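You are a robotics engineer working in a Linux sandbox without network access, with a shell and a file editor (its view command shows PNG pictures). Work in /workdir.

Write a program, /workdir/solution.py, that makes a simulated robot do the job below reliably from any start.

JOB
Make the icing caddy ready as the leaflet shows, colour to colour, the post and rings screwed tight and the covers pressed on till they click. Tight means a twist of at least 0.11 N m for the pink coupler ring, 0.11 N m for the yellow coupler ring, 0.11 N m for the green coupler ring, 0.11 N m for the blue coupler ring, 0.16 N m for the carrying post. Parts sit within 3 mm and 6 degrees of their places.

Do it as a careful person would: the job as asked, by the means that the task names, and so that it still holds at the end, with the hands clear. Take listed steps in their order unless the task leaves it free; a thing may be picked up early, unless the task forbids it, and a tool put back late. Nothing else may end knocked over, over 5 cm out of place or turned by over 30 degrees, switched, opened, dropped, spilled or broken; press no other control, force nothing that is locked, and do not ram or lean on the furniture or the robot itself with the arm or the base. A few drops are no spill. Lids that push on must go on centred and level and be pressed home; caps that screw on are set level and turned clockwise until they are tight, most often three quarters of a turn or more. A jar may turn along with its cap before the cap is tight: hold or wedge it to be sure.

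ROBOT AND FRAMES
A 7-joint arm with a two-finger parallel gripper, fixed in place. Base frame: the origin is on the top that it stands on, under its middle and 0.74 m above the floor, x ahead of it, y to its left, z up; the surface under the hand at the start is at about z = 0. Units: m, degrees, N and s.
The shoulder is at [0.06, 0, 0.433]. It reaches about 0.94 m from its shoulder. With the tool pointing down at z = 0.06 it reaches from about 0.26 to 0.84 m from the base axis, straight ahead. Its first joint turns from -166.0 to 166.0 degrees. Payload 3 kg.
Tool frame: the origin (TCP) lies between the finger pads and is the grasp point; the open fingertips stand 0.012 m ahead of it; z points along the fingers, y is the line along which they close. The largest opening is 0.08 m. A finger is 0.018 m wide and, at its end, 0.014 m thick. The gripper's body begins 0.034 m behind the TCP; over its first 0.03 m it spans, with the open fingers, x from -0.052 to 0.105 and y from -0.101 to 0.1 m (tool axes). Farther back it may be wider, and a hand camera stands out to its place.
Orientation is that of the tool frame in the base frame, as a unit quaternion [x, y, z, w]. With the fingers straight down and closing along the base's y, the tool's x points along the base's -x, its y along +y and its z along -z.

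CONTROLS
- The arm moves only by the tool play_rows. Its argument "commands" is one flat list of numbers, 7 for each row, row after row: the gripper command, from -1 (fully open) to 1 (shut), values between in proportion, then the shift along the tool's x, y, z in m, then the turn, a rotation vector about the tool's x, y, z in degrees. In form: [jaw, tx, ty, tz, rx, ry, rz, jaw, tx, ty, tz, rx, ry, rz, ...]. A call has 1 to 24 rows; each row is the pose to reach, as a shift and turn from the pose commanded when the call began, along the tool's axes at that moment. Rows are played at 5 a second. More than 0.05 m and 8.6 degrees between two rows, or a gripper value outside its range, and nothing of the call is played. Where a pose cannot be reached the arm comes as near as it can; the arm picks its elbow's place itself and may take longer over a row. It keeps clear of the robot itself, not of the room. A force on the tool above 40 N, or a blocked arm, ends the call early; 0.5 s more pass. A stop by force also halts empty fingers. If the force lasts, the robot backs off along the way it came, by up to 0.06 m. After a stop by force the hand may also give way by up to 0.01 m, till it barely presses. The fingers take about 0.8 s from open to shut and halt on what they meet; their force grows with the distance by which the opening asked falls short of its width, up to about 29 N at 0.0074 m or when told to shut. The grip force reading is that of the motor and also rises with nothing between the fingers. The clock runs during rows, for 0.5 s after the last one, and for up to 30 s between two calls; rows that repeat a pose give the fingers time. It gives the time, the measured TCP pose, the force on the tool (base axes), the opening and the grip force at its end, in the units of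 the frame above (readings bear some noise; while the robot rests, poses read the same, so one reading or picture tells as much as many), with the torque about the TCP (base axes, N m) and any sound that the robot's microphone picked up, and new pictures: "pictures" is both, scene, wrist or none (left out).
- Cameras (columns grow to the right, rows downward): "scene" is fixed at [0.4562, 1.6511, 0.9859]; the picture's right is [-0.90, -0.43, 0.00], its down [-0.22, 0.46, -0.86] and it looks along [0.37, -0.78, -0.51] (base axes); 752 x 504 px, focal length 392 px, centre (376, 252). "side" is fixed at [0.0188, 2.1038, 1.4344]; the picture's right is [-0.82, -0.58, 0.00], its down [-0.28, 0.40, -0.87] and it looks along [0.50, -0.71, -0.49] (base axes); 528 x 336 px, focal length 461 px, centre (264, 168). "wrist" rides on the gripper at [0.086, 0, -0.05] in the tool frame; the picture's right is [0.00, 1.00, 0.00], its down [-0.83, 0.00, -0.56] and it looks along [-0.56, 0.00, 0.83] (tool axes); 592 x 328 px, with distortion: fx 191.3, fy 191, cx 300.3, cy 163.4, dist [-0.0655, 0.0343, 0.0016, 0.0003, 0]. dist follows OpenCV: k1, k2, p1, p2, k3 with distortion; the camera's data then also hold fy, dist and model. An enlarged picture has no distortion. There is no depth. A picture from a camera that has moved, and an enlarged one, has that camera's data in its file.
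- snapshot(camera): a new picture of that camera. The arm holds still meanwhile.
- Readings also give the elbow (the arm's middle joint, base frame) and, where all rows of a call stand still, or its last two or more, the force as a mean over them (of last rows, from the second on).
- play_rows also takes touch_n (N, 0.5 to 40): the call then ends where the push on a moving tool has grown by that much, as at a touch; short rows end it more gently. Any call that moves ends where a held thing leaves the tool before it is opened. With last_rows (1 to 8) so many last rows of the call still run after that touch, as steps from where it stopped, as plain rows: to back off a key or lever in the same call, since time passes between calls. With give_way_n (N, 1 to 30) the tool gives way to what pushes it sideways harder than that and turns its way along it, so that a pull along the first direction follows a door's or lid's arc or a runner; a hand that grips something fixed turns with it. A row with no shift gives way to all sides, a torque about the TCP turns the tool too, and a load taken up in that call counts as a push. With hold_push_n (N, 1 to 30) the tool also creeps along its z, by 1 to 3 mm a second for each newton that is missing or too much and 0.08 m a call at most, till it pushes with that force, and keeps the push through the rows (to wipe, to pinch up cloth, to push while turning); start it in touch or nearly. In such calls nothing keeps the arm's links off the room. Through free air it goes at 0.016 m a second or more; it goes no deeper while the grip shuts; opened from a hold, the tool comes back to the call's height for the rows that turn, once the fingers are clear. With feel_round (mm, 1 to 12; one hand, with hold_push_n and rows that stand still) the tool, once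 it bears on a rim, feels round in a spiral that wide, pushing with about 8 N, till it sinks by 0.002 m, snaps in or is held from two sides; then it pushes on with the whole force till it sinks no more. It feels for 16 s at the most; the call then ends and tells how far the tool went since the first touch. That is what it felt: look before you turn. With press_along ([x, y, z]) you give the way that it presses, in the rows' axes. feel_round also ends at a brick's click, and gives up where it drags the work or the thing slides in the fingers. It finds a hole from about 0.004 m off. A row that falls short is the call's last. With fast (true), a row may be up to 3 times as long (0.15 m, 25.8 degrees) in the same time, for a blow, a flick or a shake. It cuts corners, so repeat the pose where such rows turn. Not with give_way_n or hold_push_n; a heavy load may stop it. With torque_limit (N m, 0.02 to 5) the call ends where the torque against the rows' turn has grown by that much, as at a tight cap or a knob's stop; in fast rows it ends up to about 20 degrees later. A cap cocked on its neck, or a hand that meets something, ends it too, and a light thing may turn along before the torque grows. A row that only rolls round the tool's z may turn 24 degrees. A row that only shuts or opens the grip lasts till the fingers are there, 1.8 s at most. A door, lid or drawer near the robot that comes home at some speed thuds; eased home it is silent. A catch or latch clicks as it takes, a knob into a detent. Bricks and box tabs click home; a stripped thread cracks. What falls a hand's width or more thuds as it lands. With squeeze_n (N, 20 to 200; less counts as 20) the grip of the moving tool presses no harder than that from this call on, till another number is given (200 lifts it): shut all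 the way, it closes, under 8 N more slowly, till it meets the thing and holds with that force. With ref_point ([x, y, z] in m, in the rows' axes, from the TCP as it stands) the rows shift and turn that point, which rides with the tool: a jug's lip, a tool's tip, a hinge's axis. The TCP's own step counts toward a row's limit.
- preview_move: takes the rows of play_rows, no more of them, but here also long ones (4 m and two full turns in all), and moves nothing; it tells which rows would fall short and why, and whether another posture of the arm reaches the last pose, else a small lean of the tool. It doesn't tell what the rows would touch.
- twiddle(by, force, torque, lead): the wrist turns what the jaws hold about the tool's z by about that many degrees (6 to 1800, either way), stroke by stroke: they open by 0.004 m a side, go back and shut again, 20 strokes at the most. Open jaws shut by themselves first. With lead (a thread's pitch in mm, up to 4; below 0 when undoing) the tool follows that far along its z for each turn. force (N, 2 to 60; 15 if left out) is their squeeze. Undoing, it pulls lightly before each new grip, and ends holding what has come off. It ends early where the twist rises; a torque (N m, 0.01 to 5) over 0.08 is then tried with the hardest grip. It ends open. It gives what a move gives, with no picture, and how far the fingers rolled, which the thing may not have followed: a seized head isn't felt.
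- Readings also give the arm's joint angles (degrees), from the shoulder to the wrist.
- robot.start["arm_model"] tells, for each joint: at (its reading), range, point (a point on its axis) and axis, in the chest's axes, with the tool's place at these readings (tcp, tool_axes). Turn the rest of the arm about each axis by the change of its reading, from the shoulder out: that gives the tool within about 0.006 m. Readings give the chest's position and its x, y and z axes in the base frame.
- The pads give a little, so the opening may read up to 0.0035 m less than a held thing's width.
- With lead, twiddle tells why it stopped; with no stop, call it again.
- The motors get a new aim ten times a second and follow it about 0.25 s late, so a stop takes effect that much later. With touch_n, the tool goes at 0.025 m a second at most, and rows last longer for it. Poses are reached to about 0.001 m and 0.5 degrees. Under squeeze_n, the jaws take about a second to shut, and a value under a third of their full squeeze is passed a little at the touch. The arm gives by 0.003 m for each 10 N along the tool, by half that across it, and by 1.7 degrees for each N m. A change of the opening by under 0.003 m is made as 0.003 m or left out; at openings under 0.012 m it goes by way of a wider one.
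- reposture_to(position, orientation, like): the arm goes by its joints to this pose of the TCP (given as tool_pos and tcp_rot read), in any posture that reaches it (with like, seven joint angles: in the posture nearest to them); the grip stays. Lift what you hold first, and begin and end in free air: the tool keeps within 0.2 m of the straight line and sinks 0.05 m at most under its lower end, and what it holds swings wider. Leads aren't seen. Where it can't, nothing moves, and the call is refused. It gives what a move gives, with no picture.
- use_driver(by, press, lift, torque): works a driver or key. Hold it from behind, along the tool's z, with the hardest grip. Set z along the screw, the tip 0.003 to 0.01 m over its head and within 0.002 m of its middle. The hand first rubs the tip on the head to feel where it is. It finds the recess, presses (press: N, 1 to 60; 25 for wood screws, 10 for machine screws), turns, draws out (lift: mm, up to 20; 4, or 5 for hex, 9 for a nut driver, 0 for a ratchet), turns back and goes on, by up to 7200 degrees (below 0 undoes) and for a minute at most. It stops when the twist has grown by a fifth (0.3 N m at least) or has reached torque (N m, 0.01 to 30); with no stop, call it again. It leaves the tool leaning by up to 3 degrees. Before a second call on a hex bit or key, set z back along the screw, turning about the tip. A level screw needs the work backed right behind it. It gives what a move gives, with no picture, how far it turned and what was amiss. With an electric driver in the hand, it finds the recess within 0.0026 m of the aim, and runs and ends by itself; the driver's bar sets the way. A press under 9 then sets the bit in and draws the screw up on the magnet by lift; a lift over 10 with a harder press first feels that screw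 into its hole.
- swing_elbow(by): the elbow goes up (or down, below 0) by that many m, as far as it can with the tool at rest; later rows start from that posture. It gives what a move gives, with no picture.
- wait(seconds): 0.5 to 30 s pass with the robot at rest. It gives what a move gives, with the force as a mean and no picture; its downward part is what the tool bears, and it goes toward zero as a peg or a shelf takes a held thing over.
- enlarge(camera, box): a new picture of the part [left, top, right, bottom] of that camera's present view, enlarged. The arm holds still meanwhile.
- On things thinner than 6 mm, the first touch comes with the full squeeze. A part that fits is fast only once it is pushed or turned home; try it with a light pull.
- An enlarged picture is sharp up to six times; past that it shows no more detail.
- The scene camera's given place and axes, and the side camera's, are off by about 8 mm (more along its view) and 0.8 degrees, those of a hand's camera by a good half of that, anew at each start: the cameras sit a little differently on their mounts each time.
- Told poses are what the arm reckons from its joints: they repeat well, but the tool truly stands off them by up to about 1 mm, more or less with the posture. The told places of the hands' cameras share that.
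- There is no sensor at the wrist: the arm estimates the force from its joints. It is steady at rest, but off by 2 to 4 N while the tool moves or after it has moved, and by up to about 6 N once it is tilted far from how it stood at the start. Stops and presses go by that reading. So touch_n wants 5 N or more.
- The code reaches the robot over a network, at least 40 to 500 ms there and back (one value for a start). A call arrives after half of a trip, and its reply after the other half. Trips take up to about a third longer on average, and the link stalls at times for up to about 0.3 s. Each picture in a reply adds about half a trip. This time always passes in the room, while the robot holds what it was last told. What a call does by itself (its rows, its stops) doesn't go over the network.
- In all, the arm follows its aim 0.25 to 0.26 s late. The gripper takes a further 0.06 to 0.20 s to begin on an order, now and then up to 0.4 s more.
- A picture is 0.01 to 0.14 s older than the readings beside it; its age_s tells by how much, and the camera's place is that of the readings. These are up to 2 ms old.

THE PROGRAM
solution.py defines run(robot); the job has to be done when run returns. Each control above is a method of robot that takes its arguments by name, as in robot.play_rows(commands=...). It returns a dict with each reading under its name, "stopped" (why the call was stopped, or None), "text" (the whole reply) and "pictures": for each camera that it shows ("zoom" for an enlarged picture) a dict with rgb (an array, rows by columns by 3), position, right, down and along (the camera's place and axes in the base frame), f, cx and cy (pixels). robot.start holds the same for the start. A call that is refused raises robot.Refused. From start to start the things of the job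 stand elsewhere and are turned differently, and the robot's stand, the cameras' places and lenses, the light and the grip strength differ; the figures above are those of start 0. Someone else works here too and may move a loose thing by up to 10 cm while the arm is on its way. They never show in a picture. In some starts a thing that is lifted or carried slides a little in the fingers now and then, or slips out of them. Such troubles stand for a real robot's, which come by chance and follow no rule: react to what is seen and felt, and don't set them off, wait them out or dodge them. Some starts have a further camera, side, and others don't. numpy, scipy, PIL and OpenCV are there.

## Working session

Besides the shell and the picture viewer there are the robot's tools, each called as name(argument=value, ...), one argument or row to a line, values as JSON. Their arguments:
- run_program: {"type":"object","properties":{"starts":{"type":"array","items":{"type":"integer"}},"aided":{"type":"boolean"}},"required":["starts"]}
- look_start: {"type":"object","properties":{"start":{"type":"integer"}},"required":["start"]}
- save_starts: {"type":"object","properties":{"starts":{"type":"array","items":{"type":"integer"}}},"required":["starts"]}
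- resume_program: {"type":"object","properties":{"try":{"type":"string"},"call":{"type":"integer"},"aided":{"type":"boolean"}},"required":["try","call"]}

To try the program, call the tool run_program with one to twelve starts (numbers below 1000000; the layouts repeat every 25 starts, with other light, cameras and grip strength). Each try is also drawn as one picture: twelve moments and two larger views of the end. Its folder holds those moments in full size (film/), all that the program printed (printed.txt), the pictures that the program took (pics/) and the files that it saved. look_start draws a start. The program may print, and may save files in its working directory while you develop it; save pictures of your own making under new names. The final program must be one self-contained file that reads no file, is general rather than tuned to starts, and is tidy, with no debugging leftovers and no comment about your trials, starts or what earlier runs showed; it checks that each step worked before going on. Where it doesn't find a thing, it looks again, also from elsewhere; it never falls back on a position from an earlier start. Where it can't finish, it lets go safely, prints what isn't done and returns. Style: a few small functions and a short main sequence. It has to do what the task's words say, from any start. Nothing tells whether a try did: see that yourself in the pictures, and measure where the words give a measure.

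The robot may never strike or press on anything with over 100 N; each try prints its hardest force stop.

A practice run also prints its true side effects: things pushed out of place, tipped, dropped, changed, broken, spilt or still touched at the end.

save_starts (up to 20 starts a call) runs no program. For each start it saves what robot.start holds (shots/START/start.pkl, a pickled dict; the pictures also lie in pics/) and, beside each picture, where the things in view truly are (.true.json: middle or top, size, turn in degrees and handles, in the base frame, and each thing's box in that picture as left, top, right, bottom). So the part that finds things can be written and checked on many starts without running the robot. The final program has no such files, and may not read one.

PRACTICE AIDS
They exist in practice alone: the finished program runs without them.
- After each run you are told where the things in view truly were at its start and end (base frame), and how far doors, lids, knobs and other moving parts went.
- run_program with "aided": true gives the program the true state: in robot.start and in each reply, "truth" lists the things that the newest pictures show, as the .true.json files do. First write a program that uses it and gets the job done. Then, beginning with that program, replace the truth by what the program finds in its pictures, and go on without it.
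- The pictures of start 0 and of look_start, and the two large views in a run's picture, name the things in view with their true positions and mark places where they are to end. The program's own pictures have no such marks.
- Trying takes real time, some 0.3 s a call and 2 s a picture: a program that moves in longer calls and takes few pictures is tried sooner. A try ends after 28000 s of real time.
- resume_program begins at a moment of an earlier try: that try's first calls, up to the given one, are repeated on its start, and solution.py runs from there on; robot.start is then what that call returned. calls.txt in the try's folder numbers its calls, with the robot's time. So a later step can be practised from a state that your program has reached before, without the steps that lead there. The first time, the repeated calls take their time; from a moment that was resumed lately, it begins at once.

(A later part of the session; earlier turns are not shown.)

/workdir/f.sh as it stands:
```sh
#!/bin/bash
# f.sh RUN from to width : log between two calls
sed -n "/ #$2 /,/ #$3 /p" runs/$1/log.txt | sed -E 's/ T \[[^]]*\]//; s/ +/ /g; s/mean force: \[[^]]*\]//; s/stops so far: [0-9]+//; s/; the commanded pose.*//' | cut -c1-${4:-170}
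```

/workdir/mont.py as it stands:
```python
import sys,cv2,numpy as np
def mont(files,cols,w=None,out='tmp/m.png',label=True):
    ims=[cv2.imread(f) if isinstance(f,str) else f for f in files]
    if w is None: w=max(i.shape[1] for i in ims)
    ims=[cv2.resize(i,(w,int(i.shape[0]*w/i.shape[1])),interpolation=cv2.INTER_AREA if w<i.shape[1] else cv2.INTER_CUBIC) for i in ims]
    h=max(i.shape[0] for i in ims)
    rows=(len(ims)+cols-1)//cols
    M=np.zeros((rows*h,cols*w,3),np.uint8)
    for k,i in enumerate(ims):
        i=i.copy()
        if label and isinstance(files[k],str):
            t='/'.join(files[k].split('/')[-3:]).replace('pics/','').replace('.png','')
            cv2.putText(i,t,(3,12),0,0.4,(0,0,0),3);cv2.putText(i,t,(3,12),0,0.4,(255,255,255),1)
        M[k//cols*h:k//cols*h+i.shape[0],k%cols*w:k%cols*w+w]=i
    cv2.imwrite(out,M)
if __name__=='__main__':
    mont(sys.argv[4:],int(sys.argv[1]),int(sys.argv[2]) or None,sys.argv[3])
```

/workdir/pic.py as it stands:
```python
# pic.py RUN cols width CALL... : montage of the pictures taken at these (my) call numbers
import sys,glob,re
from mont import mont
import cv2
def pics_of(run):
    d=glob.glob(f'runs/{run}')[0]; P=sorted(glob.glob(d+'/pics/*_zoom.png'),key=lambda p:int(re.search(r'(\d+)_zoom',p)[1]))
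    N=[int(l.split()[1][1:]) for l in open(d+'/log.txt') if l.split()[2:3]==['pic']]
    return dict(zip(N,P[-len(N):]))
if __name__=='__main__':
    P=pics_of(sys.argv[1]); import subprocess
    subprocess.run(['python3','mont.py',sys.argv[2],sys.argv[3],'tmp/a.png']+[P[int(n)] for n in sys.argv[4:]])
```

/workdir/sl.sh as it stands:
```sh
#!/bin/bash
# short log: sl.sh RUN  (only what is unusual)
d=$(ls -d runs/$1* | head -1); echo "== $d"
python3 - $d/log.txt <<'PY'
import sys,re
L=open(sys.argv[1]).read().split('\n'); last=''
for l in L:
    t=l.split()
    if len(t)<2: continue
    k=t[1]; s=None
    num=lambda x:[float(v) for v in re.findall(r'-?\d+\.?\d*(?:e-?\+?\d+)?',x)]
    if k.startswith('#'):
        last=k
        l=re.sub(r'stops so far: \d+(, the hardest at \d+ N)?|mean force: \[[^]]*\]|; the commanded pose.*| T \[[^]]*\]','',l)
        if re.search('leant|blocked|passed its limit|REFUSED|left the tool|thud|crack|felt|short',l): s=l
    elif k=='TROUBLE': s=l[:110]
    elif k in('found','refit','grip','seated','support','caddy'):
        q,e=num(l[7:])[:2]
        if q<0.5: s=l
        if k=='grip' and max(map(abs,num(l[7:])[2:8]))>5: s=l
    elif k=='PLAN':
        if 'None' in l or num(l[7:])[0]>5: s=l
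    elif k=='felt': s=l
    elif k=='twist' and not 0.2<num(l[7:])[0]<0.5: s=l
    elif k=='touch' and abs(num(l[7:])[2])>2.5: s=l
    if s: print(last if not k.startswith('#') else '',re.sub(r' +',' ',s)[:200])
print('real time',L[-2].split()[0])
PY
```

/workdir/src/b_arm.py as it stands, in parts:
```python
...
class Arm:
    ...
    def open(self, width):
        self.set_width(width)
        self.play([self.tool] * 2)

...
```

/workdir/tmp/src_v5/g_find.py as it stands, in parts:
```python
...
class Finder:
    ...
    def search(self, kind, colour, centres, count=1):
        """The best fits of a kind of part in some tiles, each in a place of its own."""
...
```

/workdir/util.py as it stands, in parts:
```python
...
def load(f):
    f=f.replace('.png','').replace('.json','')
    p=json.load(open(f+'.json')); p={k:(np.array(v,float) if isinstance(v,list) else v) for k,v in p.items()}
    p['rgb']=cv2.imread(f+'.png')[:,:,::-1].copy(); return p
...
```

run_program(
  starts=[2,11,8,10],
)

```text
start 2: the program ran to its end; ended at 597 s after 241 calls; force stops 0; side effects: icing handle is still touched; picture: runs/026_start2/film.png
truly, at the start (base frame, m): pink icing bottle middle [0.569, 0.065, 0.065], turned 45.0 degrees; star piping tip middle [0.861, 0.168, 0.032], turned 144.0 degrees; yellow icing bottle middle [0.779, 0.184, 0.065], turned -152.0 degrees; star piping tip middle [0.741, 0.25, 0.032], turned -61.0 degrees; green icing bottle middle [0.787, -0.039, 0.065], turned 58.0 degrees; star piping tip middle [0.876, 0.053, 0.032], turned -179.0 degrees; blue icing bottle middle [0.689, -0.063, 0.065], turned -23.0 degrees; star piping tip middle [0.683, 0.237, 0.032], turned 46.0 degrees; pink coupler ring middle [0.516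, 0.147, 0.023], turned 71.0 degrees; pink tip cover middle [0.739, 0.351, 0.014], turned 31.0 degrees; yellow coupler ring middle [0.284, 0.524, 0.023], turned 36.0 degrees; yellow tip cover middle [0.242, 0.439, 0.028], turned -145.0 degrees; green coupler ring middle [0.523, 0.438, 0.023], turned -72.0 degrees; green tip cover middle [0.513, 0.582, 0.014], turned 44.0 degrees; blue coupler ring middle [0.417, 0.619, 0.023], turned 152.0 degrees; blue tip cover middle [0.316, 0.561, 0.028], turned -140.0 degrees
truly, at the end (base frame, m): pink icing bottle middle [0.531, 0.0, 0.022], turned -85.0 degrees; star piping tip middle [0.861, 0.168, 0.032], turned 144.0 degrees; yellow icing bottle middle [0.779, 0.184, 0.065], turned -152.0 degrees; star piping tip middle [0.741, 0.25, 0.032], turned -61.0 degrees; green icing bottle middle [0.337, 0.418, 0.065], turned 2.0 degrees; star piping tip middle [0.876, 0.053, 0.032], turned -179.0 degrees; blue icing bottle middle [0.689, -0.063, 0.065], turned -23.0 degrees; star piping tip middle [0.683, 0.237, 0.032], turned 46.0 degrees; pink coupler ring middle [0.516, 0.147, 0.023], turned 71.0 degrees; pink tip cover middle [0.223, 0.642, 0.014], turned -119.0 degrees; yellow coupler ring middle [0.284, 0.524, 0.023], turned 36.0 degrees; yellow tip cover middle [0.237, 0.435, 0.028], turned -142.0 degrees; green coupler ring middle [0.523, 0.438, 0.023], turned -72.0 degrees; green tip cover middle [0.419, 0.499, 0.028], turned -149.0 degrees; blue coupler ring middle [0.417, 0.619, 0.023], turned 152.0 degrees; blue tip cover middle [0.312, 0.556, 0.028], turned -135.0 degrees
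Trouble: the post did not get tight
Trouble: the post is not in its place
Trouble: the hand presses on something
Trouble: the hand presses on something
Trouble: the hand presses on something
Trouble: the hand presses on something
Trouble: the hand presses on something
Trouble: the hand presses on something
Trouble: the hand presses on something
Trouble: the hand presses on something
Trouble: the hand presses on something
Trouble: the hand presses on something
Trouble: the hand presses on something
Trouble: the hand presses on something
Trouble: the hand presses on something
Trouble: the hand presses on something
Trouble: the hand presses on something
Trouble: the hand presses on something
Trouble: the hand presses on something
Trouble: the hand presses on something
Trouble: the hand presses on something
Trouble: the hand presses on something
Trouble: the hand presses on something
Trouble: the hand presses on something
Trouble: the hand presses on something
Trouble: the hand presses on something
Trouble: the hand presses on something
Trouble: the hand presses on something
Trouble: the hand presses on something
Trouble: the hand presses on something
Trouble: the hand presses on something
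Trouble: the hand presses on something
Trouble: the hand presses on something
Trouble: the hand presses on something
Trouble: the hand presses on something
Trouble: the hand presses on something
Not done: post (middle), bottle (pink), bottle (yellow), bottle (green), bottle (blue), tip (pink), tip (yellow), tip (green), tip (blue), ring (pink), ring (yellow), ring (green), ring (blue), cover (pink), cover (yellow), cover (green), cover (blue)

start 11: the program ran to its end; ended at 1261 s after 544 calls; force stops 0; side effects: none; picture: runs/026_start11/film.png
truly, at the start (base frame, m): pink icing bottle middle [0.707, 0.494, 0.065], turned -123.0 degrees; star piping tip middle [0.399, 0.45, 0.032], turned -40.0 degrees; yellow icing bottle middle [0.49, 0.267, 0.065], turned -57.0 degrees; star piping tip middle [0.627, 0.47, 0.032], turned 72.0 degrees; green icing bottle middle [0.862, 0.272, 0.022], turned -75.0 degrees; star piping tip middle [0.138, 0.461, 0.032], turned -71.0 degrees; blue icing bottle middle [0.613, 0.358, 0.065], turned -94.0 degrees; star piping tip middle [0.552, 0.518, 0.032], turned -87.0 degrees; pink coupler ring middle [-0.03, 0.482, 0.023], turned -33.0 degrees; pink tip cover middle [0.03, 0.513, 0.028], turned -140.0 degrees; yellow coupler ring middle [0.092, 0.263, 0.023], turned -92.0 degrees; yellow tip cover middle [0.092, 0.523, 0.027], turned 15.0 degrees; green coupler ring middle [0.337, 0.499, 0.023], turned -129.0 degrees; green tip cover middle [0.161, 0.271, 0.028], turned -138.0 degrees; blue coupler ring middle [0.237, 0.255, 0.023], turned 178.0 degrees; blue tip cover middle [0.399, 0.511, 0.028], turned -62.0 degrees
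truly, at the end (base frame, m): pink icing bottle middle [0.505, 0.348, 0.075], turned 0.0 degrees; yellow icing bottle middle [0.425, 0.348, 0.075], turned -90.0 degrees; green icing bottle middle [0.309, 0.347, 0.075], turned -90.0 degrees; blue icing bottle middle [0.229, 0.348, 0.075], turned 0.0 degrees; pink coupler ring middle [0.505, 0.348, 0.113], turned 78.0 degrees; pink tip cover middle [0.505, 0.348, 0.139], turned 19.0 degrees; yellow coupler ring middle [0.425, 0.348, 0.113], turned -154.0 degrees; yellow tip cover middle [0.425, 0.348, 0.139], turned -9.0 degrees; green coupler ring middle [0.309, 0.347, 0.113], turned 14.0 degrees; green tip cover middle [0.309, 0.347, 0.139], turned 136.0 degrees; blue coupler ring middle [0.229, 0.348, 0.113], turned 163.0 degrees; blue tip cover middle [0.229, 0.348, 0.139], turned -11.0 degrees; carrying post middle [0.366, 0.348, 0.11], turned 9.0 degrees; icing caddy middle [0.366, 0.354, 0.038], turned -180.0 degrees; icing caddy leaflet middle [0.425, 0.08, 0.133], turned -170.0 degrees; icing work board middle [0.365, 0.385, 0.013], turned 180.0 degrees
The caddy is ready.

start 8: the program ran to its end; ended at 1300 s after 551 calls; force stops 0; side effects: icing cover green on the floor; picture: runs/026_start8/film.png
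truly, at the start (base frame, m): pink icing bottle middle [0.709, -0.07, 0.065], turned 101.0 degrees; star piping tip middle [0.79, 0.039, 0.032], turned -81.0 degrees; yellow icing bottle middle [0.711, 0.067, 0.065], turned 166.0 degrees; star piping tip middle [0.425, 0.132, 0.032], turned 49.0 degrees; green icing bottle middle [0.728, 0.194, 0.065], turned 170.0 degrees; star piping tip middle [0.37, 0.187, 0.032], turned 6.0 degrees; blue icing bottle middle [0.612, -0.037, 0.065], turned -173.0 degrees; star piping tip middle [0.753, 0.105, 0.032], turned 53.0 degrees; pink coupler ring middle [0.403, 0.457, 0.023], turned -118.0 degrees; pink tip cover middle [0.619, 0.331, 0.028], turned -44.0 degrees; yellow coupler ring middle [0.327, 0.248, 0.023], turned -91.0 degrees; yellow tip cover middle [0.371, 0.555, 0.028], turned 158.0 degrees; green coupler ring middle [0.258, 0.481, 0.023], turned -120.0 degrees; green tip cover middle [0.557, 0.409, 0.028], turned -111.0 degrees; blue coupler ring middle [0.242, 0.288, 0.017], turned -21.0 degrees; blue tip cover middle [0.218, 0.421, 0.028], turned -149.0 degrees
truly, at the end (base frame, m): pink icing bottle middle [0.603, 0.102, 0.075], turned -135.0 degrees; yellow icing bottle middle [0.546, 0.159, 0.075], turned 135.0 degrees; green icing bottle middle [0.464, 0.241, 0.075], turned -47.0 degrees; blue icing bottle middle [0.407, 0.297, 0.075], turned -47.0 degrees; star piping tip middle [0.464, 0.241, 0.134], turned -15.0 degrees; pink coupler ring middle [0.603, 0.102, 0.113], turned 35.0 degrees; pink tip cover middle [0.603, 0.102, 0.139], turned -102.0 degrees; yellow coupler ring middle [0.546, 0.159, 0.113], turned -168.0 degrees; yellow tip cover middle [0.546, 0.159, 0.139], turned -151.0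 degrees; green coupler ring middle [0.464, 0.241, 0.113], turned 176.0 degrees; green tip cover middle [1.057, 0.224, -0.726], turned -52.0 degrees; blue coupler ring middle [0.407, 0.297, 0.113], turned 88.0 degrees; blue tip cover middle [0.407, 0.297, 0.139], turned -101.0 degrees; carrying post middle [0.505, 0.2, 0.11], turned -77.0 degrees; icing caddy middle [0.509, 0.204, 0.038], turned 135.0 degrees; icing work board middle [0.53, 0.226, 0.013], turned 135.0 degrees
Trouble: things lie otherwise than was planned for
Trouble: things lie otherwise than was planned for
Trouble: the arm was stopped on its way (stopped in row 19: the held thing left the tool; the commanded pose is now the measured one)
Trouble: no cover was found that the hand can take
Trouble: no cover was found that the hand can take
Trouble: no cover was found that the hand can take
Trouble: no cover was found that the hand can take
Not done: cover (green)

start 10: the program ran to its end; ended at 1343 s after 514 calls; force stops 0; side effects: none; picture: runs/026_start10/film.png
truly, at the start (base frame, m): pink icing bottle middle [0.646, 0.108, 0.065], turned 83.0 degrees; star piping tip middle [0.718, 0.3, 0.032], turned -10.0 degrees; yellow icing bottle middle [0.562, 0.461, 0.065], turned -45.0 degrees; star piping tip middle [0.558, 0.292, 0.032], turned -115.0 degrees; green icing bottle middle [0.559, 0.086, 0.065], turned 45.0 degrees; star piping tip middle [0.171, 0.563, 0.032], turned 56.0 degrees; blue icing bottle middle [0.622, 0.365, 0.065], turned -39.0 degrees; star piping tip middle [0.226, 0.594, 0.032], turned -127.0 degrees; pink coupler ring middle [0.415, 0.547, 0.023], turned 159.0 degrees; pink tip cover middle [0.284, 0.641, 0.028], turned 148.0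 degrees; yellow coupler ring middle [0.329, 0.681, 0.023], turned 176.0 degrees; yellow tip cover middle [0.247, 0.425, 0.028], turned -157.0 degrees; green coupler ring middle [0.178, 0.453, 0.023], turned 135.0 degrees; green tip cover middle [0.187, 0.71, 0.028], turned -165.0 degrees; blue coupler ring middle [0.101, 0.694, 0.023], turned 12.0 degrees; blue tip cover middle [0.266, 0.742, 0.028], turned -48.0 degrees
truly, at the end (base frame, m): pink icing bottle middle [0.463, 0.314, 0.075], turned 135.0 degrees; yellow icing bottle middle [0.406, 0.37, 0.075], turned 135.0 degrees; green icing bottle middle [0.324, 0.453, 0.075], turned 135.0 degrees; star piping tip middle [0.324, 0.453, 0.134], turned 35.0 degrees; blue icing bottle middle [0.267, 0.509, 0.075], turned 44.0 degrees; star piping tip middle [0.463, 0.314, 0.134], turned -52.0 degrees; pink coupler ring middle [0.463, 0.314, 0.113], turned 67.0 degrees; pink tip cover middle [0.463, 0.314, 0.139], turned 2.0 degrees; yellow coupler ring middle [0.406, 0.37, 0.113], turned -47.0 degrees; yellow tip cover middle [0.406, 0.37, 0.139], turned -34.0 degrees; green coupler ring middle [0.324, 0.453, 0.113], turned -125.0 degrees; green tip cover middle [0.324, 0.453, 0.139], turned 32.0 degrees; blue coupler ring middle [0.267, 0.509, 0.113], turned 139.0 degrees; blue tip cover middle [0.267, 0.509, 0.139], turned 74.0 degrees; carrying post middle [0.364, 0.412, 0.11], turned 61.0 degrees; icing caddy middle [0.369, 0.416, 0.038], turned 135.0 degrees
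The caddy is ready.
```

```bash
cd /workdir; ./sl.sh 026_start2 | head -24; ./sl.sh 026_start8 | head -40
```

```text
== runs/026_start2
#41  222 PLAN green cover None 4.28 82.5 0.028 0.035 [0.51 0.58 0.01] 90
#45  262 PLAN green cover None 4.28 82.5 0.028 0.035 [0.51 0.58 0.01] 90
#59  332 PLAN green bottle None 1.17 0 0.025 0.037 [ 0.79 -0.04 0.06] 0.0063
#71  395 PLAN post None 11.6 -120 0.06 0.064 [ 0.9 -0. 0.02] 96.1
#90  468 PLAN post middle 6.51 60 0.032 0.044 [0.22 0.64 0.01] 88.3
#118  623 twist 0.08
#121  634 twist -0.02
#126  674 twist -0.03
#131  711 twist -0.03
#132  715 TROUBLE the post did not get tight
#145  745 TROUBLE the post is not in its place
#152  762 PLAN pink cover None 7.12 75 0.028 0.035 [0.74 0.35 0.01] 90
#154  776 PLAN pink cover None 7.13 -105 0.028 0.035 [0.74 0.35 0.01] 90
#173  841 TROUBLE the hand presses on something
#175  849 TROUBLE the hand presses on something
#177  854 TROUBLE the hand presses on something
#179  858 TROUBLE the hand presses on something
#181  863 TROUBLE the hand presses on something
#183  868 TROUBLE the hand presses on something
#185  872 TROUBLE the hand presses on something
#187  876 TROUBLE the hand presses on something
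#189  880 TROUBLE the hand presses on something
#191  885 TROUBLE the hand presses on something
== runs/026_start8
#41  207 PLAN post None 5.79 82.5 0.012 0.024 [0.56 0.03 0.03] 88.3
#58  286 refit post 0.489 13.6 [ 1.96 -5.19 -0. ] [ 0. -0. -0.91]
#129  680 touch [-0.33 -0.08 -3.11] [0.1, 0.8, 1.8]
#143  728 touch [ 0.54 0.16 -2.73] [0.4, -0.7, 0.4]
#278  1221 twist 0.09
#281  1235 twist 0.14
#284  1248 twist 0.09
#287  1260 twist 0.14
#290  1273 twist 0.17
#293  1285 twist 0.11
#303  1313 TROUBLE things lie otherwise than was planned for
#310  1329 PLAN blue ring None 3.89 128 0.035 0.047 [0.24 0.29 0.02] 144
#313  1339 TROUBLE things lie otherwise than was planned for
#330  1380 support tip 0 0 [0. 0. 0.]
#348  1491 twist 0.2
#386  1671 twist 0.77
#389  1685 twist 0.63
  1717 #401 play 19r j1.00 [108.1 -21.8 -97.6] [-40.1 -44.6 -30.7] -> t981.7 [606.2 280.4 168.9] F [0.4, 3.7, 2.0] w0.0 q [-10 49 31 99 26 59 -69] | heard: thud | stopped in row 19: the held thing left
#401  1717 TROUBLE the arm was stopped on its way (stopped in row 19: the held thing left the tool; the commanded 
  1719 #402 play 7r j0.70 [-18.9 32.2 -33.3] [-0. -0. 0.] -> t984.0 [605.7 280.3 218.9] F [-0.1, 4.2, 1.9] w11.9 q [-12 43 32 100 26 62 -67] | heard: thud, thud, thud, thud
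#409  1731 found pink cover 0.494 6.96 [0.62 0.13 0.06] 90 0
#409  1731 found pink cover 0 0 [0.56 0.46 0.02] 180 0
#430  1769 found pink cover 0.445 4.68 [0.62 0.13 0.06] 90 0
#430  1770 PLAN green cover None 4.09 -135 0.028 0.04 [0.49 0.26 0.06] 90
#432  1780 PLAN pink cover None 3.06 -90 0.028 0.04 [0.55 0.46 0.01] 90
#434  1788 PLAN pink cover None 3.06 -90 0.028 0.04 [0.55 0.46 0.01] 90
#458  1855 grip pink cover 0.696 24.9 [-0.27 0.34 -0.61] [ 6.73 -1.67 0.07]
#497  1982 PLAN yellow cover yellow 6.16 60 0.028 0.04 [0.36 0.56 0.03] 90
#500  1992 PLAN yellow cover yellow 6.16 60 0.028 0.04 [0.37 0.56 0.03] 90
#510  2021 grip yellow cover 0.562 13.3 [ 0.08 -0.5 -1.15] [14.43 -8.36 -0.04]
#523  2067 TROUBLE no cover was found that the hand can take
#530  2081 found green cover 0.273 -8.74 [0.47 0.29 0.06] 2.47 0
#530  2082 PLAN green cover None 3.47 -128 0.028 0.04 [0.48 0.27 0.06] 90
#532  2091 TROUBLE no cover was found that the hand can take
#539  2107 found green cover 0.474 15.5 [0.49 0.26 0.06] 90 0
#539  2107 found green cover 0.265 -24 [0.49 0.28 0.06] 90 0
#539  2108 PLAN green cover None 3.59 -128 0.028 0.04 [0.49 0.26 0.06] 90
#541  2115 TROUBLE no cover was found that the hand can take
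#548  2131 found green cover 0.487 19.5 [0.49 0.26 0.06] 90 0
```

```bash
cd /workdir; ./f.sh 026_start2 72 147 165 | grep -v "pic$\|STATE\|options" | sed -E 's/ q \[[^]]*\]//'
```

```text
 404 #72 play 15r j-0.60 [-361.3 -80.4 -4.3] [ 7.7 -11.2 -63.1] -> t223.6 [699.5 337.1 153.3] F [-1.2, 0.8, 1.4] w64.2 
 408 #73 play 17r j-0.60 [ 259.4 -337. 37. ] [ 10.6 14. -59.2] -> t227.9 [888.1 -45.9 158.7] F [-0.7, 0.5, -0.6] w64.2 
 410 #74 play 4r j-0.60 [-30.1 17.1 67.8] [ 0. -0. 0.2] -> t229.5 [886.7 -45.5 82. ] F [-0.9, 1.1, -0.9] w64.2 
 410 refit post 0.626 24.8 [ 2.3 -0.33 0. ] [ 0. -0. 0.26]
 412 #76 play 3r j-0.60 [-7.3 3.4 23.3] [ 0.2 -0.1 -0. ] -> t231.3 [890.3 -47.6 57.4] F [-0.3, -0.2, 0.4] w64.2 
 414 #77 play 3r j-0.60 [-12.6 6.5 26.2] [-0.2 0.1 -0.2] {'touch_n': 9} -> t233.6 [889.6 -46.1 28.1] F [-0.2, -0.5, 0.6] w64.2 
 417 #78 play 2r j1.00 [ 0. -0. -0.] [ 0. -0. -0.] -> t235.2 [889.7 -46.2 28.2] F [-0.1, -0.7, 0.4] w36.5 
 426 #79 play 24r j1.00 [-291. -152.6 -296. ] [-14.2 -16.4 58. ] -> t240.8 [768.4 337.8 210.9] F [-1.5, -0.8, 0.3] w36.5 
 429 #80 play 7r j1.00 [-61.5 118.5 -9.1] [-6.8 1.6 19.1] -> t243.0 [686.9 444.1 211.1] F [0.6, -0.7, 0.6] w36.5 
 435 #81 play 20r j1.00 [160.7 508. 3.8] [-0.1 31.4 73.5] -> t247.8 [212.2 684.9 206.3] F [-3.2, 0.0, 1.7] w36.5 
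 438 #82 play 6r j1.00 [-62.8 32.5 142.1] [ 0.1 -0.3 0.2] -> t249.8 [211.2 683.2 47.6] F [-2.3, 1.4, 1.3] w36.5 
 442 #83 play 12r j1.00 [-7.8 5.1 18.8] [ 0.2 0.1 -0.3] {'touch_n': 7} -> t253.0 [210.9 684.7 27.9] F [-3.4, 0.5, 4.7] w36.5 
 445 #84 play 7r j-0.80 [ 19.5 -10.6 -44.8] [ 0. 0. -0.] -> t255.9 [211.5 684.4 76.8] F [-2.6, 0.0, 2.1] w71.5 
 448 #85 play 15r j-0.80 [ 40.4 -170.2 -253.2] [-18.9 0.6 13.5] -> t259.9 [220.7 554.7 355.6] F [0.5, 1.2, 1.4] w71.5 
 452 #87 play 7r j-0.80 [ 28.6 129.1 11.1] [-0.1 -0.1 -0.2] -> t262.7 [291.8 667. 355.4] F [-2.3, -2.0, 1.7] w71.5 
 455 #89 play 6r j-0.80 [-74.1 -70.3 -30.3] [-0.1 -0.1 0.1] -> t265.4 [297.6 561. 356.1] F [-2.2, 0.1, 1.7] w71.5 
 463 found post 0.523 55.3 [0.22 0.64 0.01] 88.3 0
 468 PLAN post middle 6.51 60 0.032 0.044 [0.22 0.64 0.01] 88.3
 481 #91 play 17r j-0.10 [ 56.8 44.6 159.3] [ 24.5 -13.4 -74.7] -> t282.5 [251.3 671.8 229.2] F [-1.0, -1.2, 2.5] w43.4 
 485 #92 play 16r j-0.10 [26.1 46.8 72.7] [ 32.8 3.2 -67.7] -> t286.6 [197.2 687.2 159.2] F [0.5, -0.2, -1.1] w43.4 
 486 #93 play 4r j-0.10 [-34.4 21.1 66.4] [-0.4 0.4 -0. ] -> t288.2 [196.7 685.3 81.3] F [0.8, 1.0, 0.3] w43.4 
 487 refit post 0.721 48.4 [ 1.78 -1.16 0. ] [ 0. 0. -0.81]
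 489 #95 play 3r j-0.10 [-11.1 3.9 22. ] [-0.3 0.1 0.4] -> t289.9 [199.2 685.6 55.8] F [-0.8, 0.6, 0.4] w43.4 
 491 #96 play 3r j-0.10 [-13.4 7.2 25. ] [ 0.3 -0.1 0.4] {'touch_n': 9} -> t292.2 [199.3 685.6 27.4] F [0.0, -0.2, 1.8] w43.4 
 492 #97 play 2r j1.00 [-0. 0. 0.] [ 0. 0. -0.] -> t293.6 [199.4 685.7 27.5] F [0.3, -0.1, 1.8] w29.8 
 500 #98 play 20r j1.00 [ 247.2 -190.1 94.3] [-37.2 -5.2 -59.7] -> t298.4 [445.3 488.7 109. ] F [-2.8, 2.9, 0.4] w29.8 
 506 #99 play 18r j1.00 [198.9 186.3 79.2] [ 12. -40.4 -67.8] -> t302.9 [549.8 241.7 202.8] F [-4.7, 2.1, 1.8] w29.8 
 508 #100 play 3r j1.00 [ 4.5 -0.6 3.4] [-0.1 0.2 -0. ] -> t304.3 [549.4 242.8 197. ] F [-3.4, 0.7, 1.3] w29.8 
 509 grip post 0.648 32.7 [ 0.74 -0.02 -0.3 ] [-0.11 -0.11 0. ]
 509 caddy 0.856 19.2 [ 1.23 -1.48 -0.94]
 511 #102 play 3r j1.00 [9.6 2.1 5.9] [ 0. 0.1 -0.1] -> t306.2 [549.9 240.3 185.6] F [-3.4, 0.8, 0.6] w29.8 
 518 #103 play 13r j1.00 [18.3 -0.1 10. ] [-0.3 -0.1 0.3] {'touch_n': 7} -> t309.0 [550.1 241.5 169.5] F [-4.4, 0.3, 3.9] w29.8 stopped
 518 touch [-0.07 0.66 -0.2 ] [-4.4, 0.3, 3.9]
 522 #104 play 7r j-0.10 [-43.2 -0. -25.1] [-0. 0. -0.] -> t311.6 [550.6 240.5 219.1] F [-3.0, 0.0, 1.3] w43.7 
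 522 seated post 0.687 21 [-2.67 -1.84 2.51] 0.419
 526 #106 play 14r j-0.02 [-1.3 -1.9 15.9] [11.6 59.2 20.1] -> t315.7 [536.9 235.6 212.9] F [-1.0, -0.2, 1.4] w40.7 
 528 #107 play 3r j-0.02 [ 0. 0. -6.9] [-0. -0. 0.] -> t317.3 [536.7 235.6 219. ] F [-1.2, -0.2, 1.6] w40.7 
 529 #108 repo {} -> t319.1 [537.6 234.8 218.9] F [-0.6, -0.5, -0.1] w40.7 
 531 #109 play 4r j-0.02 [-0.5 -0.3 55.2] [-0. 0. -0.] -> t320.6 [536.4 235.7 163.6] F [0.5, 0.2, 2.8] w40.7 
 533 #110 play 2r j1.00 [ 0. -0. 0.] [ 0. -0. 0.] -> t322.0 [536.6 234.4 163.7] F [-1.3, -3.6, 1.2] w30.8 
 554 #111 play 18r j1.00 [ 0. -0. 0.] [ 0. 0. -90.] {'hold_push_n': 4, 'torque_limit': 0.28} -> t328.7 [537.2 230.6 163.7] F [-0.2, -10.3, 5.0] w31.0 q [ 70 34 -41 1
 568 #112 play 18r j1.00 [ 4.4 0.4 -0. ] [-0.1 0.2 89.4] -> t334.7 [538.3 235.9 163.3] F [2.1, -8.9, 2.6] w30.8 
 568 screw post 270 453
 584 #113 play 18r j1.00 [-0. -0. 0.] [ 0. -0. -90.] {'hold_push_n': 4, 'torque_limit': 0.28} -> t339.5 [535.7 236.9 162.8] F [-1.7, -7.6, 2.9] w30.8 q [ 66 32 -36 1
 592 #114 play 18r j1.00 [-2.1 1.1 -0.9] [ 0.4 0. 90.7] -> t345.1 [538.2 235.2 164.5] F [0.0, -5.7, 2.0] w30.6 
 592 screw post 270 184
 606 #115 play 18r j1.00 [ 0. -0. 0.] [ -0. -0. -90.] {'hold_push_n': 4, 'torque_limit': 0.28} -> t349.4 [536.2 237.9 164.3] F [-8.9, -0.4, 3.9] w30.6 q [ 60 30 -31 
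 614 #116 play 18r j1.00 [-3. 0.5 0.6] [-0.1 -0.1 90. ] -> t355.0 [538.6 234.9 163.9] F [-1.3, -0.4, 2.4] w30.6 
 614 screw post 270 -86.4
 620 #117 play 6r j1.00 [-0. 0. 0.] [-0. -0. 25.] -> t356.9 [538.6 233.9 163.8] F [0.3, -2.5, 2.6] w30.6 
 623 #118 play 2r j-0.02 [-0. 0. 0.] [ 0. 0. -0.] -> t358.2 [538.7 235.4 163.7] F [-0.8, -2.2, 2.2] w40.6 
 623 twist 0.08
 627 #119 play 7r j1.00 [-1.4 0.9 -0. ] [ -0.2 0.1 -25.2] -> t361.2 [537.4 234.9 163.6] F [-0.5, 1.3, 3.2] w30.7 
 632 #120 play 6r j1.00 [-0. 0. 0.] [ 0. -0. 25.] -> t363.1 [537. 234.4 163.6] F [-0.4, -0.6, 0.5] w30.7 
 634 #121 play 2r j-0.02 [-0. 0. -0.] [ 0. 0. -0.] -> t364.4 [537. 234.4 163.6] F [-0.1, -0.5, 0.5] w40.7 
 634 twist -0.02
 639 #122 play 7r j1.00 [-0.1 -0.6 -0.1] [ 0.1 -0.3 -24.9] -> t367.2 [536.9 235.1 164. ] F [0.0, -0.3, 3.0] w30.6 
 655 #123 play 18r j1.00 [0. 0. 0.] [ 0. 0. -90.] {'hold_push_n': 4, 'torque_limit': 0.38} -> t371.5 [536. 235.9 164. ] F [-4.5, 2.6, 2.9] w30.5 q [ 56 28 -27 129 28
 664 #124 play 18r j1.00 [-1. 1. 0.3] [-0.4 -0.3 89.8] -> t377.2 [537.8 234.7 162.9] F [-1.7, 2.3, 0.8] w30.5 
 664 screw post 270 -407
 671 #125 play 6r j1.00 [0. 0. 0.] [-0. -0. 25.] -> t379.2 [537.8 234.1 163. ] F [-2.2, -1.6, 2.2] w30.5 
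 674 #126 play 2r j-0.02 [-0. 0. 0.] [ 0. -0. -0.] -> t380.7 [537.8 234.1 162.9] F [-1.9, -1.4, 2.1] w40.6 
 674 twist -0.03
 678 #127 play 7r j1.00 [-0.9 -0.7 -0.8] [ 0.5 0. -24.7] -> t383.4 [537.4 234.6 163.6] F [-1.2, 1.1, 0.4] w30.7 
 694 #128 play 18r j1.00 [ 0. -0. 0.] [ 0. -0. -90.] {'hold_push_n': 4, 'torque_limit': 0.48} -> t387.8 [535.9 236.7 163.3] F [-4.5, 2.1, 3.7] w30.7 q [ 53 28 -24 12
 703 #129 play 18r j1.00 [-1.8 1. -0.4] [-0.1 -0. 89.8] -> t393.6 [538.6 234.7 163.2] F [-0.7, 3.6, 1.7] w30.6 
 703 screw post 270 -702
 709 #130 play 6r j1.00 [0. 0. 0.] [ 0. 0. 25.] -> t395.5 [538.8 233.8 163. ] F [-1.6, -1.4, 1.5] w30.6 
 711 #131 play 2r j-0.02 [0. 0. 0.] [0. 0. 0.] -> t396.8 [538.8 233.8 163. ] F [-0.6, -1.3, 1.6] w40.6 
 711 twist -0.03
 715 #132 play 7r j1.00 [-2. -0.7 -0.7] [ 0. 0. -24.9] -> t399.5 [537.5 234.8 163.4] F [1.4, 1.0, 2.1] w30.5 
 715 TROUBLE the post did not get tight
 719 #133 play 7r j-0.06 [ 0.1 0.2 -50. ] [ 0. -0. 0.] -> t401.8 [537.3 234.1 213.6] F [-1.6, 0.1, 0.1] w42.5 
 722 #134 play 13r j-0.06 [ -83.7 -12.1 -142.2] [-10.1 20.3 52.3] -> t405.4 [452.9 235.4 355.8] F [0.8, 0.9, -0.7] w42.5 
 726 #136 play 7r j-0.06 [ -28.1 -130. -10.7] [-0.2 0.2 0.1] -> t408.1 [523.5 348.2 355.6] F [0.9, 0.7, 0.0] w42.5 
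 729 #138 play 6r j-0.06 [74.5 69.6 30.5] [ 0.2 -0. 0.2] -> t410.8 [530.4 241.8 355.5] F [0.1, 2.3, 0.5] w42.5 
 731 seated post 0.532 11.3 [-4.83 -1.68 5.33] 1.87
 736 #141 play 17r j-0.06 [-30.3 35.3 61.3] [ -3.4 -20.3 77.2] -> t416.2 [501.9 220.6 287.1] F [-0.6, 1.3, 0.6] w42.5 
 736 seated post 0.81 52.1 [-5.43 -1.93 -1.28] 0.87
 741 #143 play 16r j-0.06 [-42.4 -7.9 6.7] [ -8.8 3.9 -76. ] -> t421.0 [531.4 253.3 287.6] F [-0.8, -2.2, 1.4] w42.5 
 744 #144 play 16r j-0.06 [ 1.3 -32.7 1.1] [-10.2 -4.8 -77.1] -> t425.1 [556.5 274.7 286.6] F [-2.7, -1.3, 1.3] w42.5 
 745 seated post 0.778 52.9 [-4.72 -1.45 0.03] 0.338
 745 TROUBLE the post is not in its place
 747 #146 play 7r j-0.06 [ -6.8 6.5 -49.1] [0. 0. 0.] -> t427.7 [556.1 274.7 336.8] F [-0.2, 0.6, 0.1] w42.5 
 751 #147 play 17r j-0.06 [-74.2 -42.9 -14.6] [-3.3 20.1 77.6] -> t432.0 [471.4 276.1 355.4] F [0.9, 0.4, -0.5] w42.5 
```

```bash
cd /workdir; grep calibrated runs/026_start2/log.txt runs/025_start2/log.txt | cut -c1-200; python3 -c "
import json,glob
for f in glob.glob('shots/2/pics/*.true.json'):
    d=json.load(open(f)); d=d if isinstance(d,list) else list(d.values())[0]
    for t in d:
        if 'caddy' in str(t) or 'board' in str(t): print(str(t)[:160])
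" | head -4; python3 pic.py 026_start2 3 420 101 105 139 140 142 145 ; ./f.sh 026_start2 41 59 150 | grep -v "pic$\|STATE\|options" | sed -E 's/ q \[[^]]*\]?//'
```

```text
runs/026_start2/log.txt:    45 calibrated 0.86 [-1.75 -2.88 -0.53 -0.07] [ 1.23  2.42 -4.32] [ 0.15 -0.33  0.32] [539.78 236.85  47.72]
runs/025_start2/log.txt:    36 calibrated 0.873 [-1.93 -2.8  -0.47 -0.16] [ 1.63  3.06 -4.89] [ 0.19 -0.34  0.16] [539.84 236.92  48.63]
 90 found pink bottle 0.538 49 [0.57 0.07 0.06] 0.00139 0
 101 found yellow bottle 0.59 60.9 [0.78 0.18 0.06] 0.00817 0
 106 found green bottle 0.525 45.4 [ 0.79 -0.04 0.06] 0.0063 0
 111 found blue bottle 0.563 58.8 [ 0.69 -0.06 0.06] 0.00344 0
 184 found post 0.505 44.7 [ 0.9 -0. 0.02] 96.1 0
 188 found pink ring 0.731 74.7 [0.52 0.15 0.02] 0.000756 0
 194 found yellow ring 0.704 65.6 [0.28 0.52 0.02] 0.000757 0
 197 found green ring 0.739 78.3 [0.52 0.44 0.02] 0.000878 0
 200 found blue ring 0.708 72 [0.42 0.62 0.02] 0.00146 0
 202 found pink cover 0.637 25.6 [0.74 0.35 0.01] 90 0
 205 found yellow cover 0.661 77.2 [0.24 0.44 0.03] 90 0
 207 found green cover 0.682 30.8 [0.51 0.58 0.01] 90 0
 209 found blue cover 0.704 56.9 [0.32 0.56 0.03] 90 0
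 212 found tip 0.617 72.8 [0.68 0.24 0.03] 0.00118 0
 212 found tip 0.687 67.2 [0.88 0.05 0.03] 0.00036 0
 212 found tip 0.686 64 [0.86 0.17 0.03] 0.000678 0
 212 found tip 0.654 58.6 [0.74 0.25 0.03] 0.000409 0
 222 PLAN green cover None 4.28 82.5 0.028 0.035 [0.51 0.58 0.01] 90
 249 #42 play 17r j-1.00 [-396.9 -197.5 -42.9] [ 1.2 5.5 -66.7] -> t116.2 [763.2 350. 246.3] F [-0.3, 0.1, 0.6] w80.0 
 252 #43 play 16r j-1.00 [-203.5 -345.6 -110.4] [ -2.7 10.6 -68.3] -> t120.5 [439.4 599.3 169.9] F [-0.7, -0.8, -2.6] w80.0
 254 #44 play 3r j-1.00 [ 3.3 -10.5 19.4] [-0.1 -0.2 -0.1] -> t121.9 [439.5 599. 147.7] F [0.5, 0.9, -0.2] w80.0 
 255 refit green cover 0.637 25.5 [-1.56 0.38 -0. ] [-0.01 -0.01 1.93]
 262 PLAN green cover None 4.28 82.5 0.028 0.035 [0.51 0.58 0.01] 90
 272 #46 play 24r j0.12 [-12.8 17.3 7.2] [ 10.9 -13.9 103.9] -> t134.5 [458.1 587.2 151.1] F [-0.2, 0.6, 2.6] w35.0 
 277 #47 play 22r j0.12 [21.8 -1.8 10.9] [ -9.9 -11. 105.9] -> t139.7 [481.8 583.2 146. ] F [-2.1, 0.4, 0.4] w35.0 
 282 #48 play 22r j0.12 [-14. -26.6 3.2] [-11.4 6.2 105.8] -> t145.0 [512.3 581.7 143.9] F [-1.9, 0.9, 2.5] w35.0 
 283 #49 play 4r j0.12 [-8.7 -0.4 71.5] [ 0.3 0.2 -0.1] -> t146.7 [511.2 581.3 72.2] F [-0.2, 0.7, 0.3] w35.0 
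 284 refit green cover 0.723 34.6 [ 0.14 0.07 -0. ] [-0.01 -0.01 0.08]
 285 #51 play 3r j0.12 [-3.3 1.2 25.1] [-0.1 0.1 -0.2] -> t148.6 [512. 582.1 46.1] F [-2.0, 0.4, 0.9] w35.0 
 287 #52 play 3r j0.12 [-3.8 0.1 29. ] [-0.1 0.1 -0.2] {'touch_n': 9} -> t150.9 [512.1 582.2 17.2] F [-1.4, -2.6, 1.4] w35.0
 289 #53 play 2r j1.00 [-0. -0. 0.] [-0. 0. 0.] -> t152.4 [512.2 582.2 17.2] F [-0.2, -1.1, 2.6] w26.2 
 296 #54 play 20r j1.00 [ -7.2 -54.4 -41.8] [ 8.3 -6.1 -79.4] -> t157.3 [482. 535. 57.6] F [0.0, 0.5, 0.8] w26.2 
 303 #55 play 18r j1.00 [71.8 3. -1.3] [ 5.3 3.3 -85.9] -> t161.7 [420.7 497.6 60.9] F [-0.9, 1.0, 0.7] w26.2 
 304 grip green cover 0.805 24.7 [0.21 0.05 0.6 ] [ 0.78 0.46 -0.05]
 306 #57 play 3r j1.00 [-2.9 0.2 22.1] [0.1 0.6 0.4] -> t163.7 [420.9 497.1 38.5] F [-1.0, 0.7, 1.1] w26.2 
 310 #58 play 8r j1.00 [-1.7 0.1 8.7] [ 0. 0.2 -0.2] {'touch_n': 7} -> t166.0 [420.7 497.6 30.7] F [0.0, 0.3, 3.8] w26.2 
 315 #59 play 7r j0.00 [ 7.1 -0.1 -49.5] [-0. -0. -0.] -> t168.3 [420.9 497.4 80.1] F [-2.0, 0.2, 1.3] w40.2 Traceback (most recent call last):
  File "<string>", line 5, in <module>
    for t in d:
             ^
TypeError: 'float' object is not iterable
```

View /workdir/tmp/a.png

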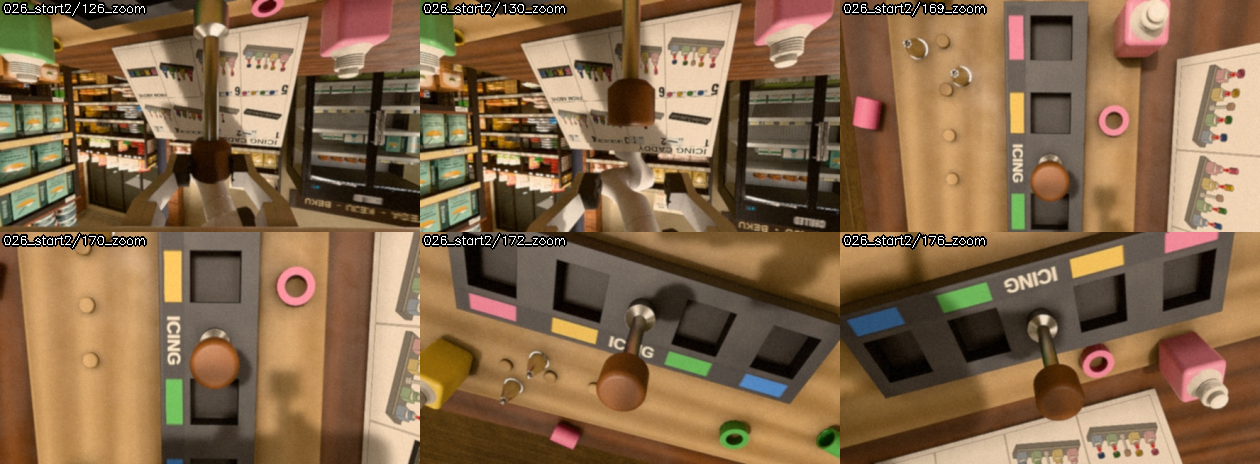

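```bash
cd /workdir; ./f.sh 026_start2 166 177 150 | grep -v "pic$\|STATE\|options" | sed -E 's/ q \[[^]]*\]?//'; echo; ./f.sh 026_start8 391 402 190 | grep -v "pic$\|STATE\|options" | sed -E 's/ q \[[^]]*\]?//'; cat > tmp/d7.py <<'E'
import re,glob
num=lambda x:[float(v) for v in re.findall(r'-?\d+\.?\d*(?:e-?\+?\d+)?',x)]
for f in sorted(glob.glob('runs/01[8]*/log.txt')+glob.glob('runs/02*/log.txt')):
    plan=None;n=0;out=[];t0=0
    for l in open(f):
        if ' PLAN ' in l: plan=' '.join(l.split()[2:9])
        if 'play 2r j1.00' in l: t0=float(re.search(r'-> t([\d.]+)',l)[1])
        if ' grip ' in l[:13]:
            v=num(l[7:]); n+=1
            if max(map(abs,v[2:5]))>2.5 or max(map(abs,v[5:8]))>5: out.append(('slid',plan,v[2:8]))
        if 'left the tool' in l and 'TROUBLE' not in l: out.append(('DROP',plan,round(float(re.search(r'-> t([\d.]+)',l)[1])-t0,1),re.search(r'-> t[\d.]+ (\[[^]]*\])',l)[1]))
    print(f[5:16],n)
    for o in out: print('    ',*o)
E
python3 tmp/d7.py | cut -c1-130
```

```text
 809 #166 play 7r j0.00 [ 12.9 0. -48.3] [0. 0. 0.] -> t477.3 [225.7 637.8 75.3] F [-1.1, 0.1, 2.9] w40.2 
 815 PLAN post middle 0.884 0 0.032 0.044 [0.53 0.24 0.11] 0.338
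 823 #167 play 24r j-0.10 [-417.5 -193.9 -255.7] [ 11.7 -11.1 -89.8] -> t488.2 [536. 236.2 216.8] F [-1.3, -0.7, -1.1] w44.2
 824 #168 play 1r j-0.10 [ 1.6 1.1 -0.4] [0.2 0.1 0.3] -> t489.2 [534.1 235.2 217.8] F [-0.6, 0.9, -0.7] w44.2 
 825 refit post 0.756 48.4 [ 1.29 -1.03 -0. ] [ 0.01 0. -10.9 ]
 827 #170 play 3r j-0.10 [-0.1 -1.7 25.5] [-0.2 -0.1 -0.2] -> t491.1 [535.5 234.6 191.8] F [-1.4, -0.8, 2.3] w44.2 
 829 #171 play 3r j-0.10 [ 0.1 -0.4 29.5] [0.1 0. 0.2] {'touch_n': 9} -> t493.4 [535.7 234.5 162.1] F [-0.1, 0.3, 0.7] w44.2
 832 #172 play 2r j1.00 [0. 0. 0.] [ 0. -0. -0.] -> t495.0 [535.9 234.4 162.2] F [0.5, 0.0, 1.2] w30.7 
 841 #173 play 19r j1.00 [ -3.9 -2. -37.2] [ 0. -0.4 75.7] -> t499.6 [539.5 236.9 198.9] F [0.8, -0.8, -15.4] w30.6 
 841 TROUBLE the hand presses on something
 843 #174 play 3r j1.00 [ -0. 0. -20.] [-0. -0. -0.] -> t500.9 [539.2 237.2 218.8] F [-0.7, -1.2, -16.3] w30.5 
 849 #175 play 16r j1.00 [ 4.3 -3. 19.4] [ 0. 0.5 -75.5] -> t505.0 [534.2 234.9 199.8] F [0.2, 0.5, -15.3] w30.5 
 849 TROUBLE the hand presses on something
 852 #176 play 3r j1.00 [ 0.2 0.1 -20. ] [-0. -0. 0.] -> t506.3 [534. 234.7 219.5] F [-0.2, -1.0, -15.4] w30.5 
 854 #177 play 3r j1.00 [-0.8 -0. 20. ] [ 0.3 0. -0.2] -> t507.7 [534.6 235.6 199.7] F [0.4, -0.7, -14.7] w30.5 

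 1688 seated green ring 0.571 15.2 [-0.28 0.22 -0.4 ] 0.441
 1688 PLAN pink cover pink 3.71 60 0.028 0.04 [0.62 0.33 0.03] 90
 1693 #392 play 17r j-0.10 [ 103.6 -205.6 18.1] [-13.6 -2.6 -60.1] -> t960.2 [647.5 379.3 156.1] F [-0.4, 0.2, 0.7] w43.7 
 1693 refit pink cover 0.648 20.8 [ 4.62 -1.64 -0. ] [-0. 0. 0.67]
 1694 PLAN pink cover pink 3.74 60 0.028 0.04 [0.62 0.33 0.03] 90
 1698 #394 play 18r j0.00 [-27.3 25.2 1.9] [ -7.5 -11.3 82.9] -> t965.4 [638.7 344.1 162.8] F [0.5, 1.3, 2.4] w39.9 
 1702 #395 play 17r j0.00 [-0.6 14.8 21.6] [-8. 4.1 81.9] -> t969.6 [622.4 329.1 148.4] F [0.7, 2.1, 0.9] w39.9 
 1703 #396 play 4r j0.00 [-31.6 -0.3 54.4] [ 0.3 0.2 -0. ] -> t971.2 [622.5 329.3 85.8] F [-0.8, 2.0, -0.7] w39.9 
 1704 refit pink cover 0.602 21.7 [-0.5 -1.21 -0.01] [ 0. -0. -0.25]
 1706 #398 play 3r j0.00 [-11.8 -0.5 22.4] [-0.3 -0.2 0. ] -> t973.6 [622.8 328.3 60. ] F [-0.9, 0.5, 1.1] w39.9 
 1708 #399 play 3r j0.00 [-14.4 0.2 25.8] [ 0.2 -0.2 0.2] {'touch_n': 9} -> t975.9 [622.1 327.8 30.6] F [-0.7, 0.6, 1.9] w39.9 
 1710 #400 play 2r j1.00 [0. 0. 0.] [ 0. -0. -0.] -> t977.2 [622.1 327.8 30.6] F [-0.6, 0.6, 2.0] w26.6 
 1717 #401 play 19r j1.00 [108.1 -21.8 -97.6] [-40.1 -44.6 -30.7] -> t981.7 [606.2 280.4 168.9] F [0.4, 3.7, 2.0] w0.0  | heard: thud | stopped in row 19: the held
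 1717 TROUBLE the arm was stopped on its way (stopped in row 19: the held thing left the tool
 1719 #402 play 7r j0.70 [-18.9 32.2 -33.3] [-0. -0. 0.] -> t984.0 [605.7 280.3 218.9] F [-0.1, 4.2, 1.9] w11.9  | heard: thud, thud, thud, thud
018_start0/ 24
     slid pink bottle pink 1.17 0 0.025 0.037 [-0.82, 0.86, -2.51, -1.04, -0.75, -0.04]
     DROP tip green 1.39 0 0.0202 0.0322 [0.54 12.7 [464.2 314.7 164.5]
     slid tip None 12.7 -128 0.0202 0.0562 [0.86 [0.15, 2.16, -1.44, 9.15, 0.01, 0.0]
     slid blue cover blue 4.5 -60 0.028 0.04 [0.64, 0.06, -0.59, 5.11, -5.08, 0.01]
020_start6/ 10
020_start9/ 20
     slid blue bottle None 11.8 -135 0.044 0.056 [0.64, 1.0, -2.51, 1.04, -0.65, -0.19]
021_start4/ 21
     slid tip None 7.03 -75 0.0202 0.0322 [0.59 [-0.41, -0.67, -6.26, -2.51, -0.11, 0.06]
021_start7/ 4
022_start7/ 22
     slid blue bottle blue 1.17 0 0.025 0.037 [-1.53, 0.77, -3.18, -1.07, -1.03, -0.02]
023_start4/ 23
     slid post None 6.67 -105 0.032 0.044 [0.62 [0.65, -0.2, -5.2, -6.01, -0.01, -0.35]
     slid tip None 7.03 -75 0.0202 0.0322 [0.59 [-0.33, -0.61, -6.1, -2.37, 0.14, -0.06]
023_start5/ 19
024_start1/ 24
     slid post None 7.74 105 0.032 0.044 [0.86 [-0.65, -0.03, -5.14, 2.99, 5.06, 0.26]
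     DROP yellow bottle yellow 1.92 -7.5 0.025 0.037 2.7 [808.8  42.5 128.7]
     DROP tip None 7.55 67.5 0.0202 0.0322 [0.15 3.8 [459.5 484.  119.9]
     DROP tip green 1.39 0 0.0202 0.0322 [0.5 4.7 [520.3 434.5  87. ]
     DROP tip None 3.32 105 0.0202 0.0322 [0.4 2.4 [447.  497.3  53.9]
     slid pink cover pink 3.44 52.5 0.028 0.04 [0.72, -0.73, -3.13, 5.23, 5.31, 0.05]
024_start3/ 22
     slid tip None 6.74 -75 0.0202 0.0322 [0.57 [0.11, 0.61, -5.78, -2.03, -1.35, 0.04]
     slid yellow cover yellow 3.46 52.5 0.028 0.04 [1.15, -0.06, -1.85, -4.67, 8.5, -0.02]
     slid green cover None 8.91 112 0.028 0.04 [-0.9, -1.06, -2.97, 3.4, -5.95, -0.02]
024_start6/ 2
     slid post middle 3.68 -45 0.032 0.044 [0.61 [-1.46, 0.29, -12.96, -0.11, 3.1, 0.01]
025_start11 21
     slid pink cover pink 5.17 -60 0.028 0.04 [1.85, -0.67, 0.23, -2.64, -9.81, -0.0]
025_start12 21
     slid yellow cover yellow 6.97 -60 0.028 0.04 [-0.37, 0.63, -2.58, -0.08, 0.0, 0.0]
025_start2/ 0
025_start6/ 18
     slid tip blue 8.61 -45 0.0202 0.0322 [0.75 [1.87, -0.32, 1.09, -0.04, 15.49, -0.03]
026_start10 18
026_start11 20
026_start2/ 4
026_start8/ 18
     slid blue bottle blue 1.17 0 0.025 0.037 [-1.06, 1.77, -2.9, -1.17, -1.11, 0.0]
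     slid pink bottle pink 1.17 0 0.025 0.037 [-1.07, 1.79, -2.71, -1.39, -1.41, 0.04]
     DROP pink cover pink 3.74 60 0.028 0.04 4.5 [606.2 280.4 168.9]
     slid pink cover pink 3.3 45 0.028 0.04 [-0.27, 0.34, -0.61, 6.73, -1.67, 0.07]
     slid yellow cover yellow 6.16 60 0.028 0.04 [0.08, -0.5, -1.15, 14.43, -8.36, -0.04]
```

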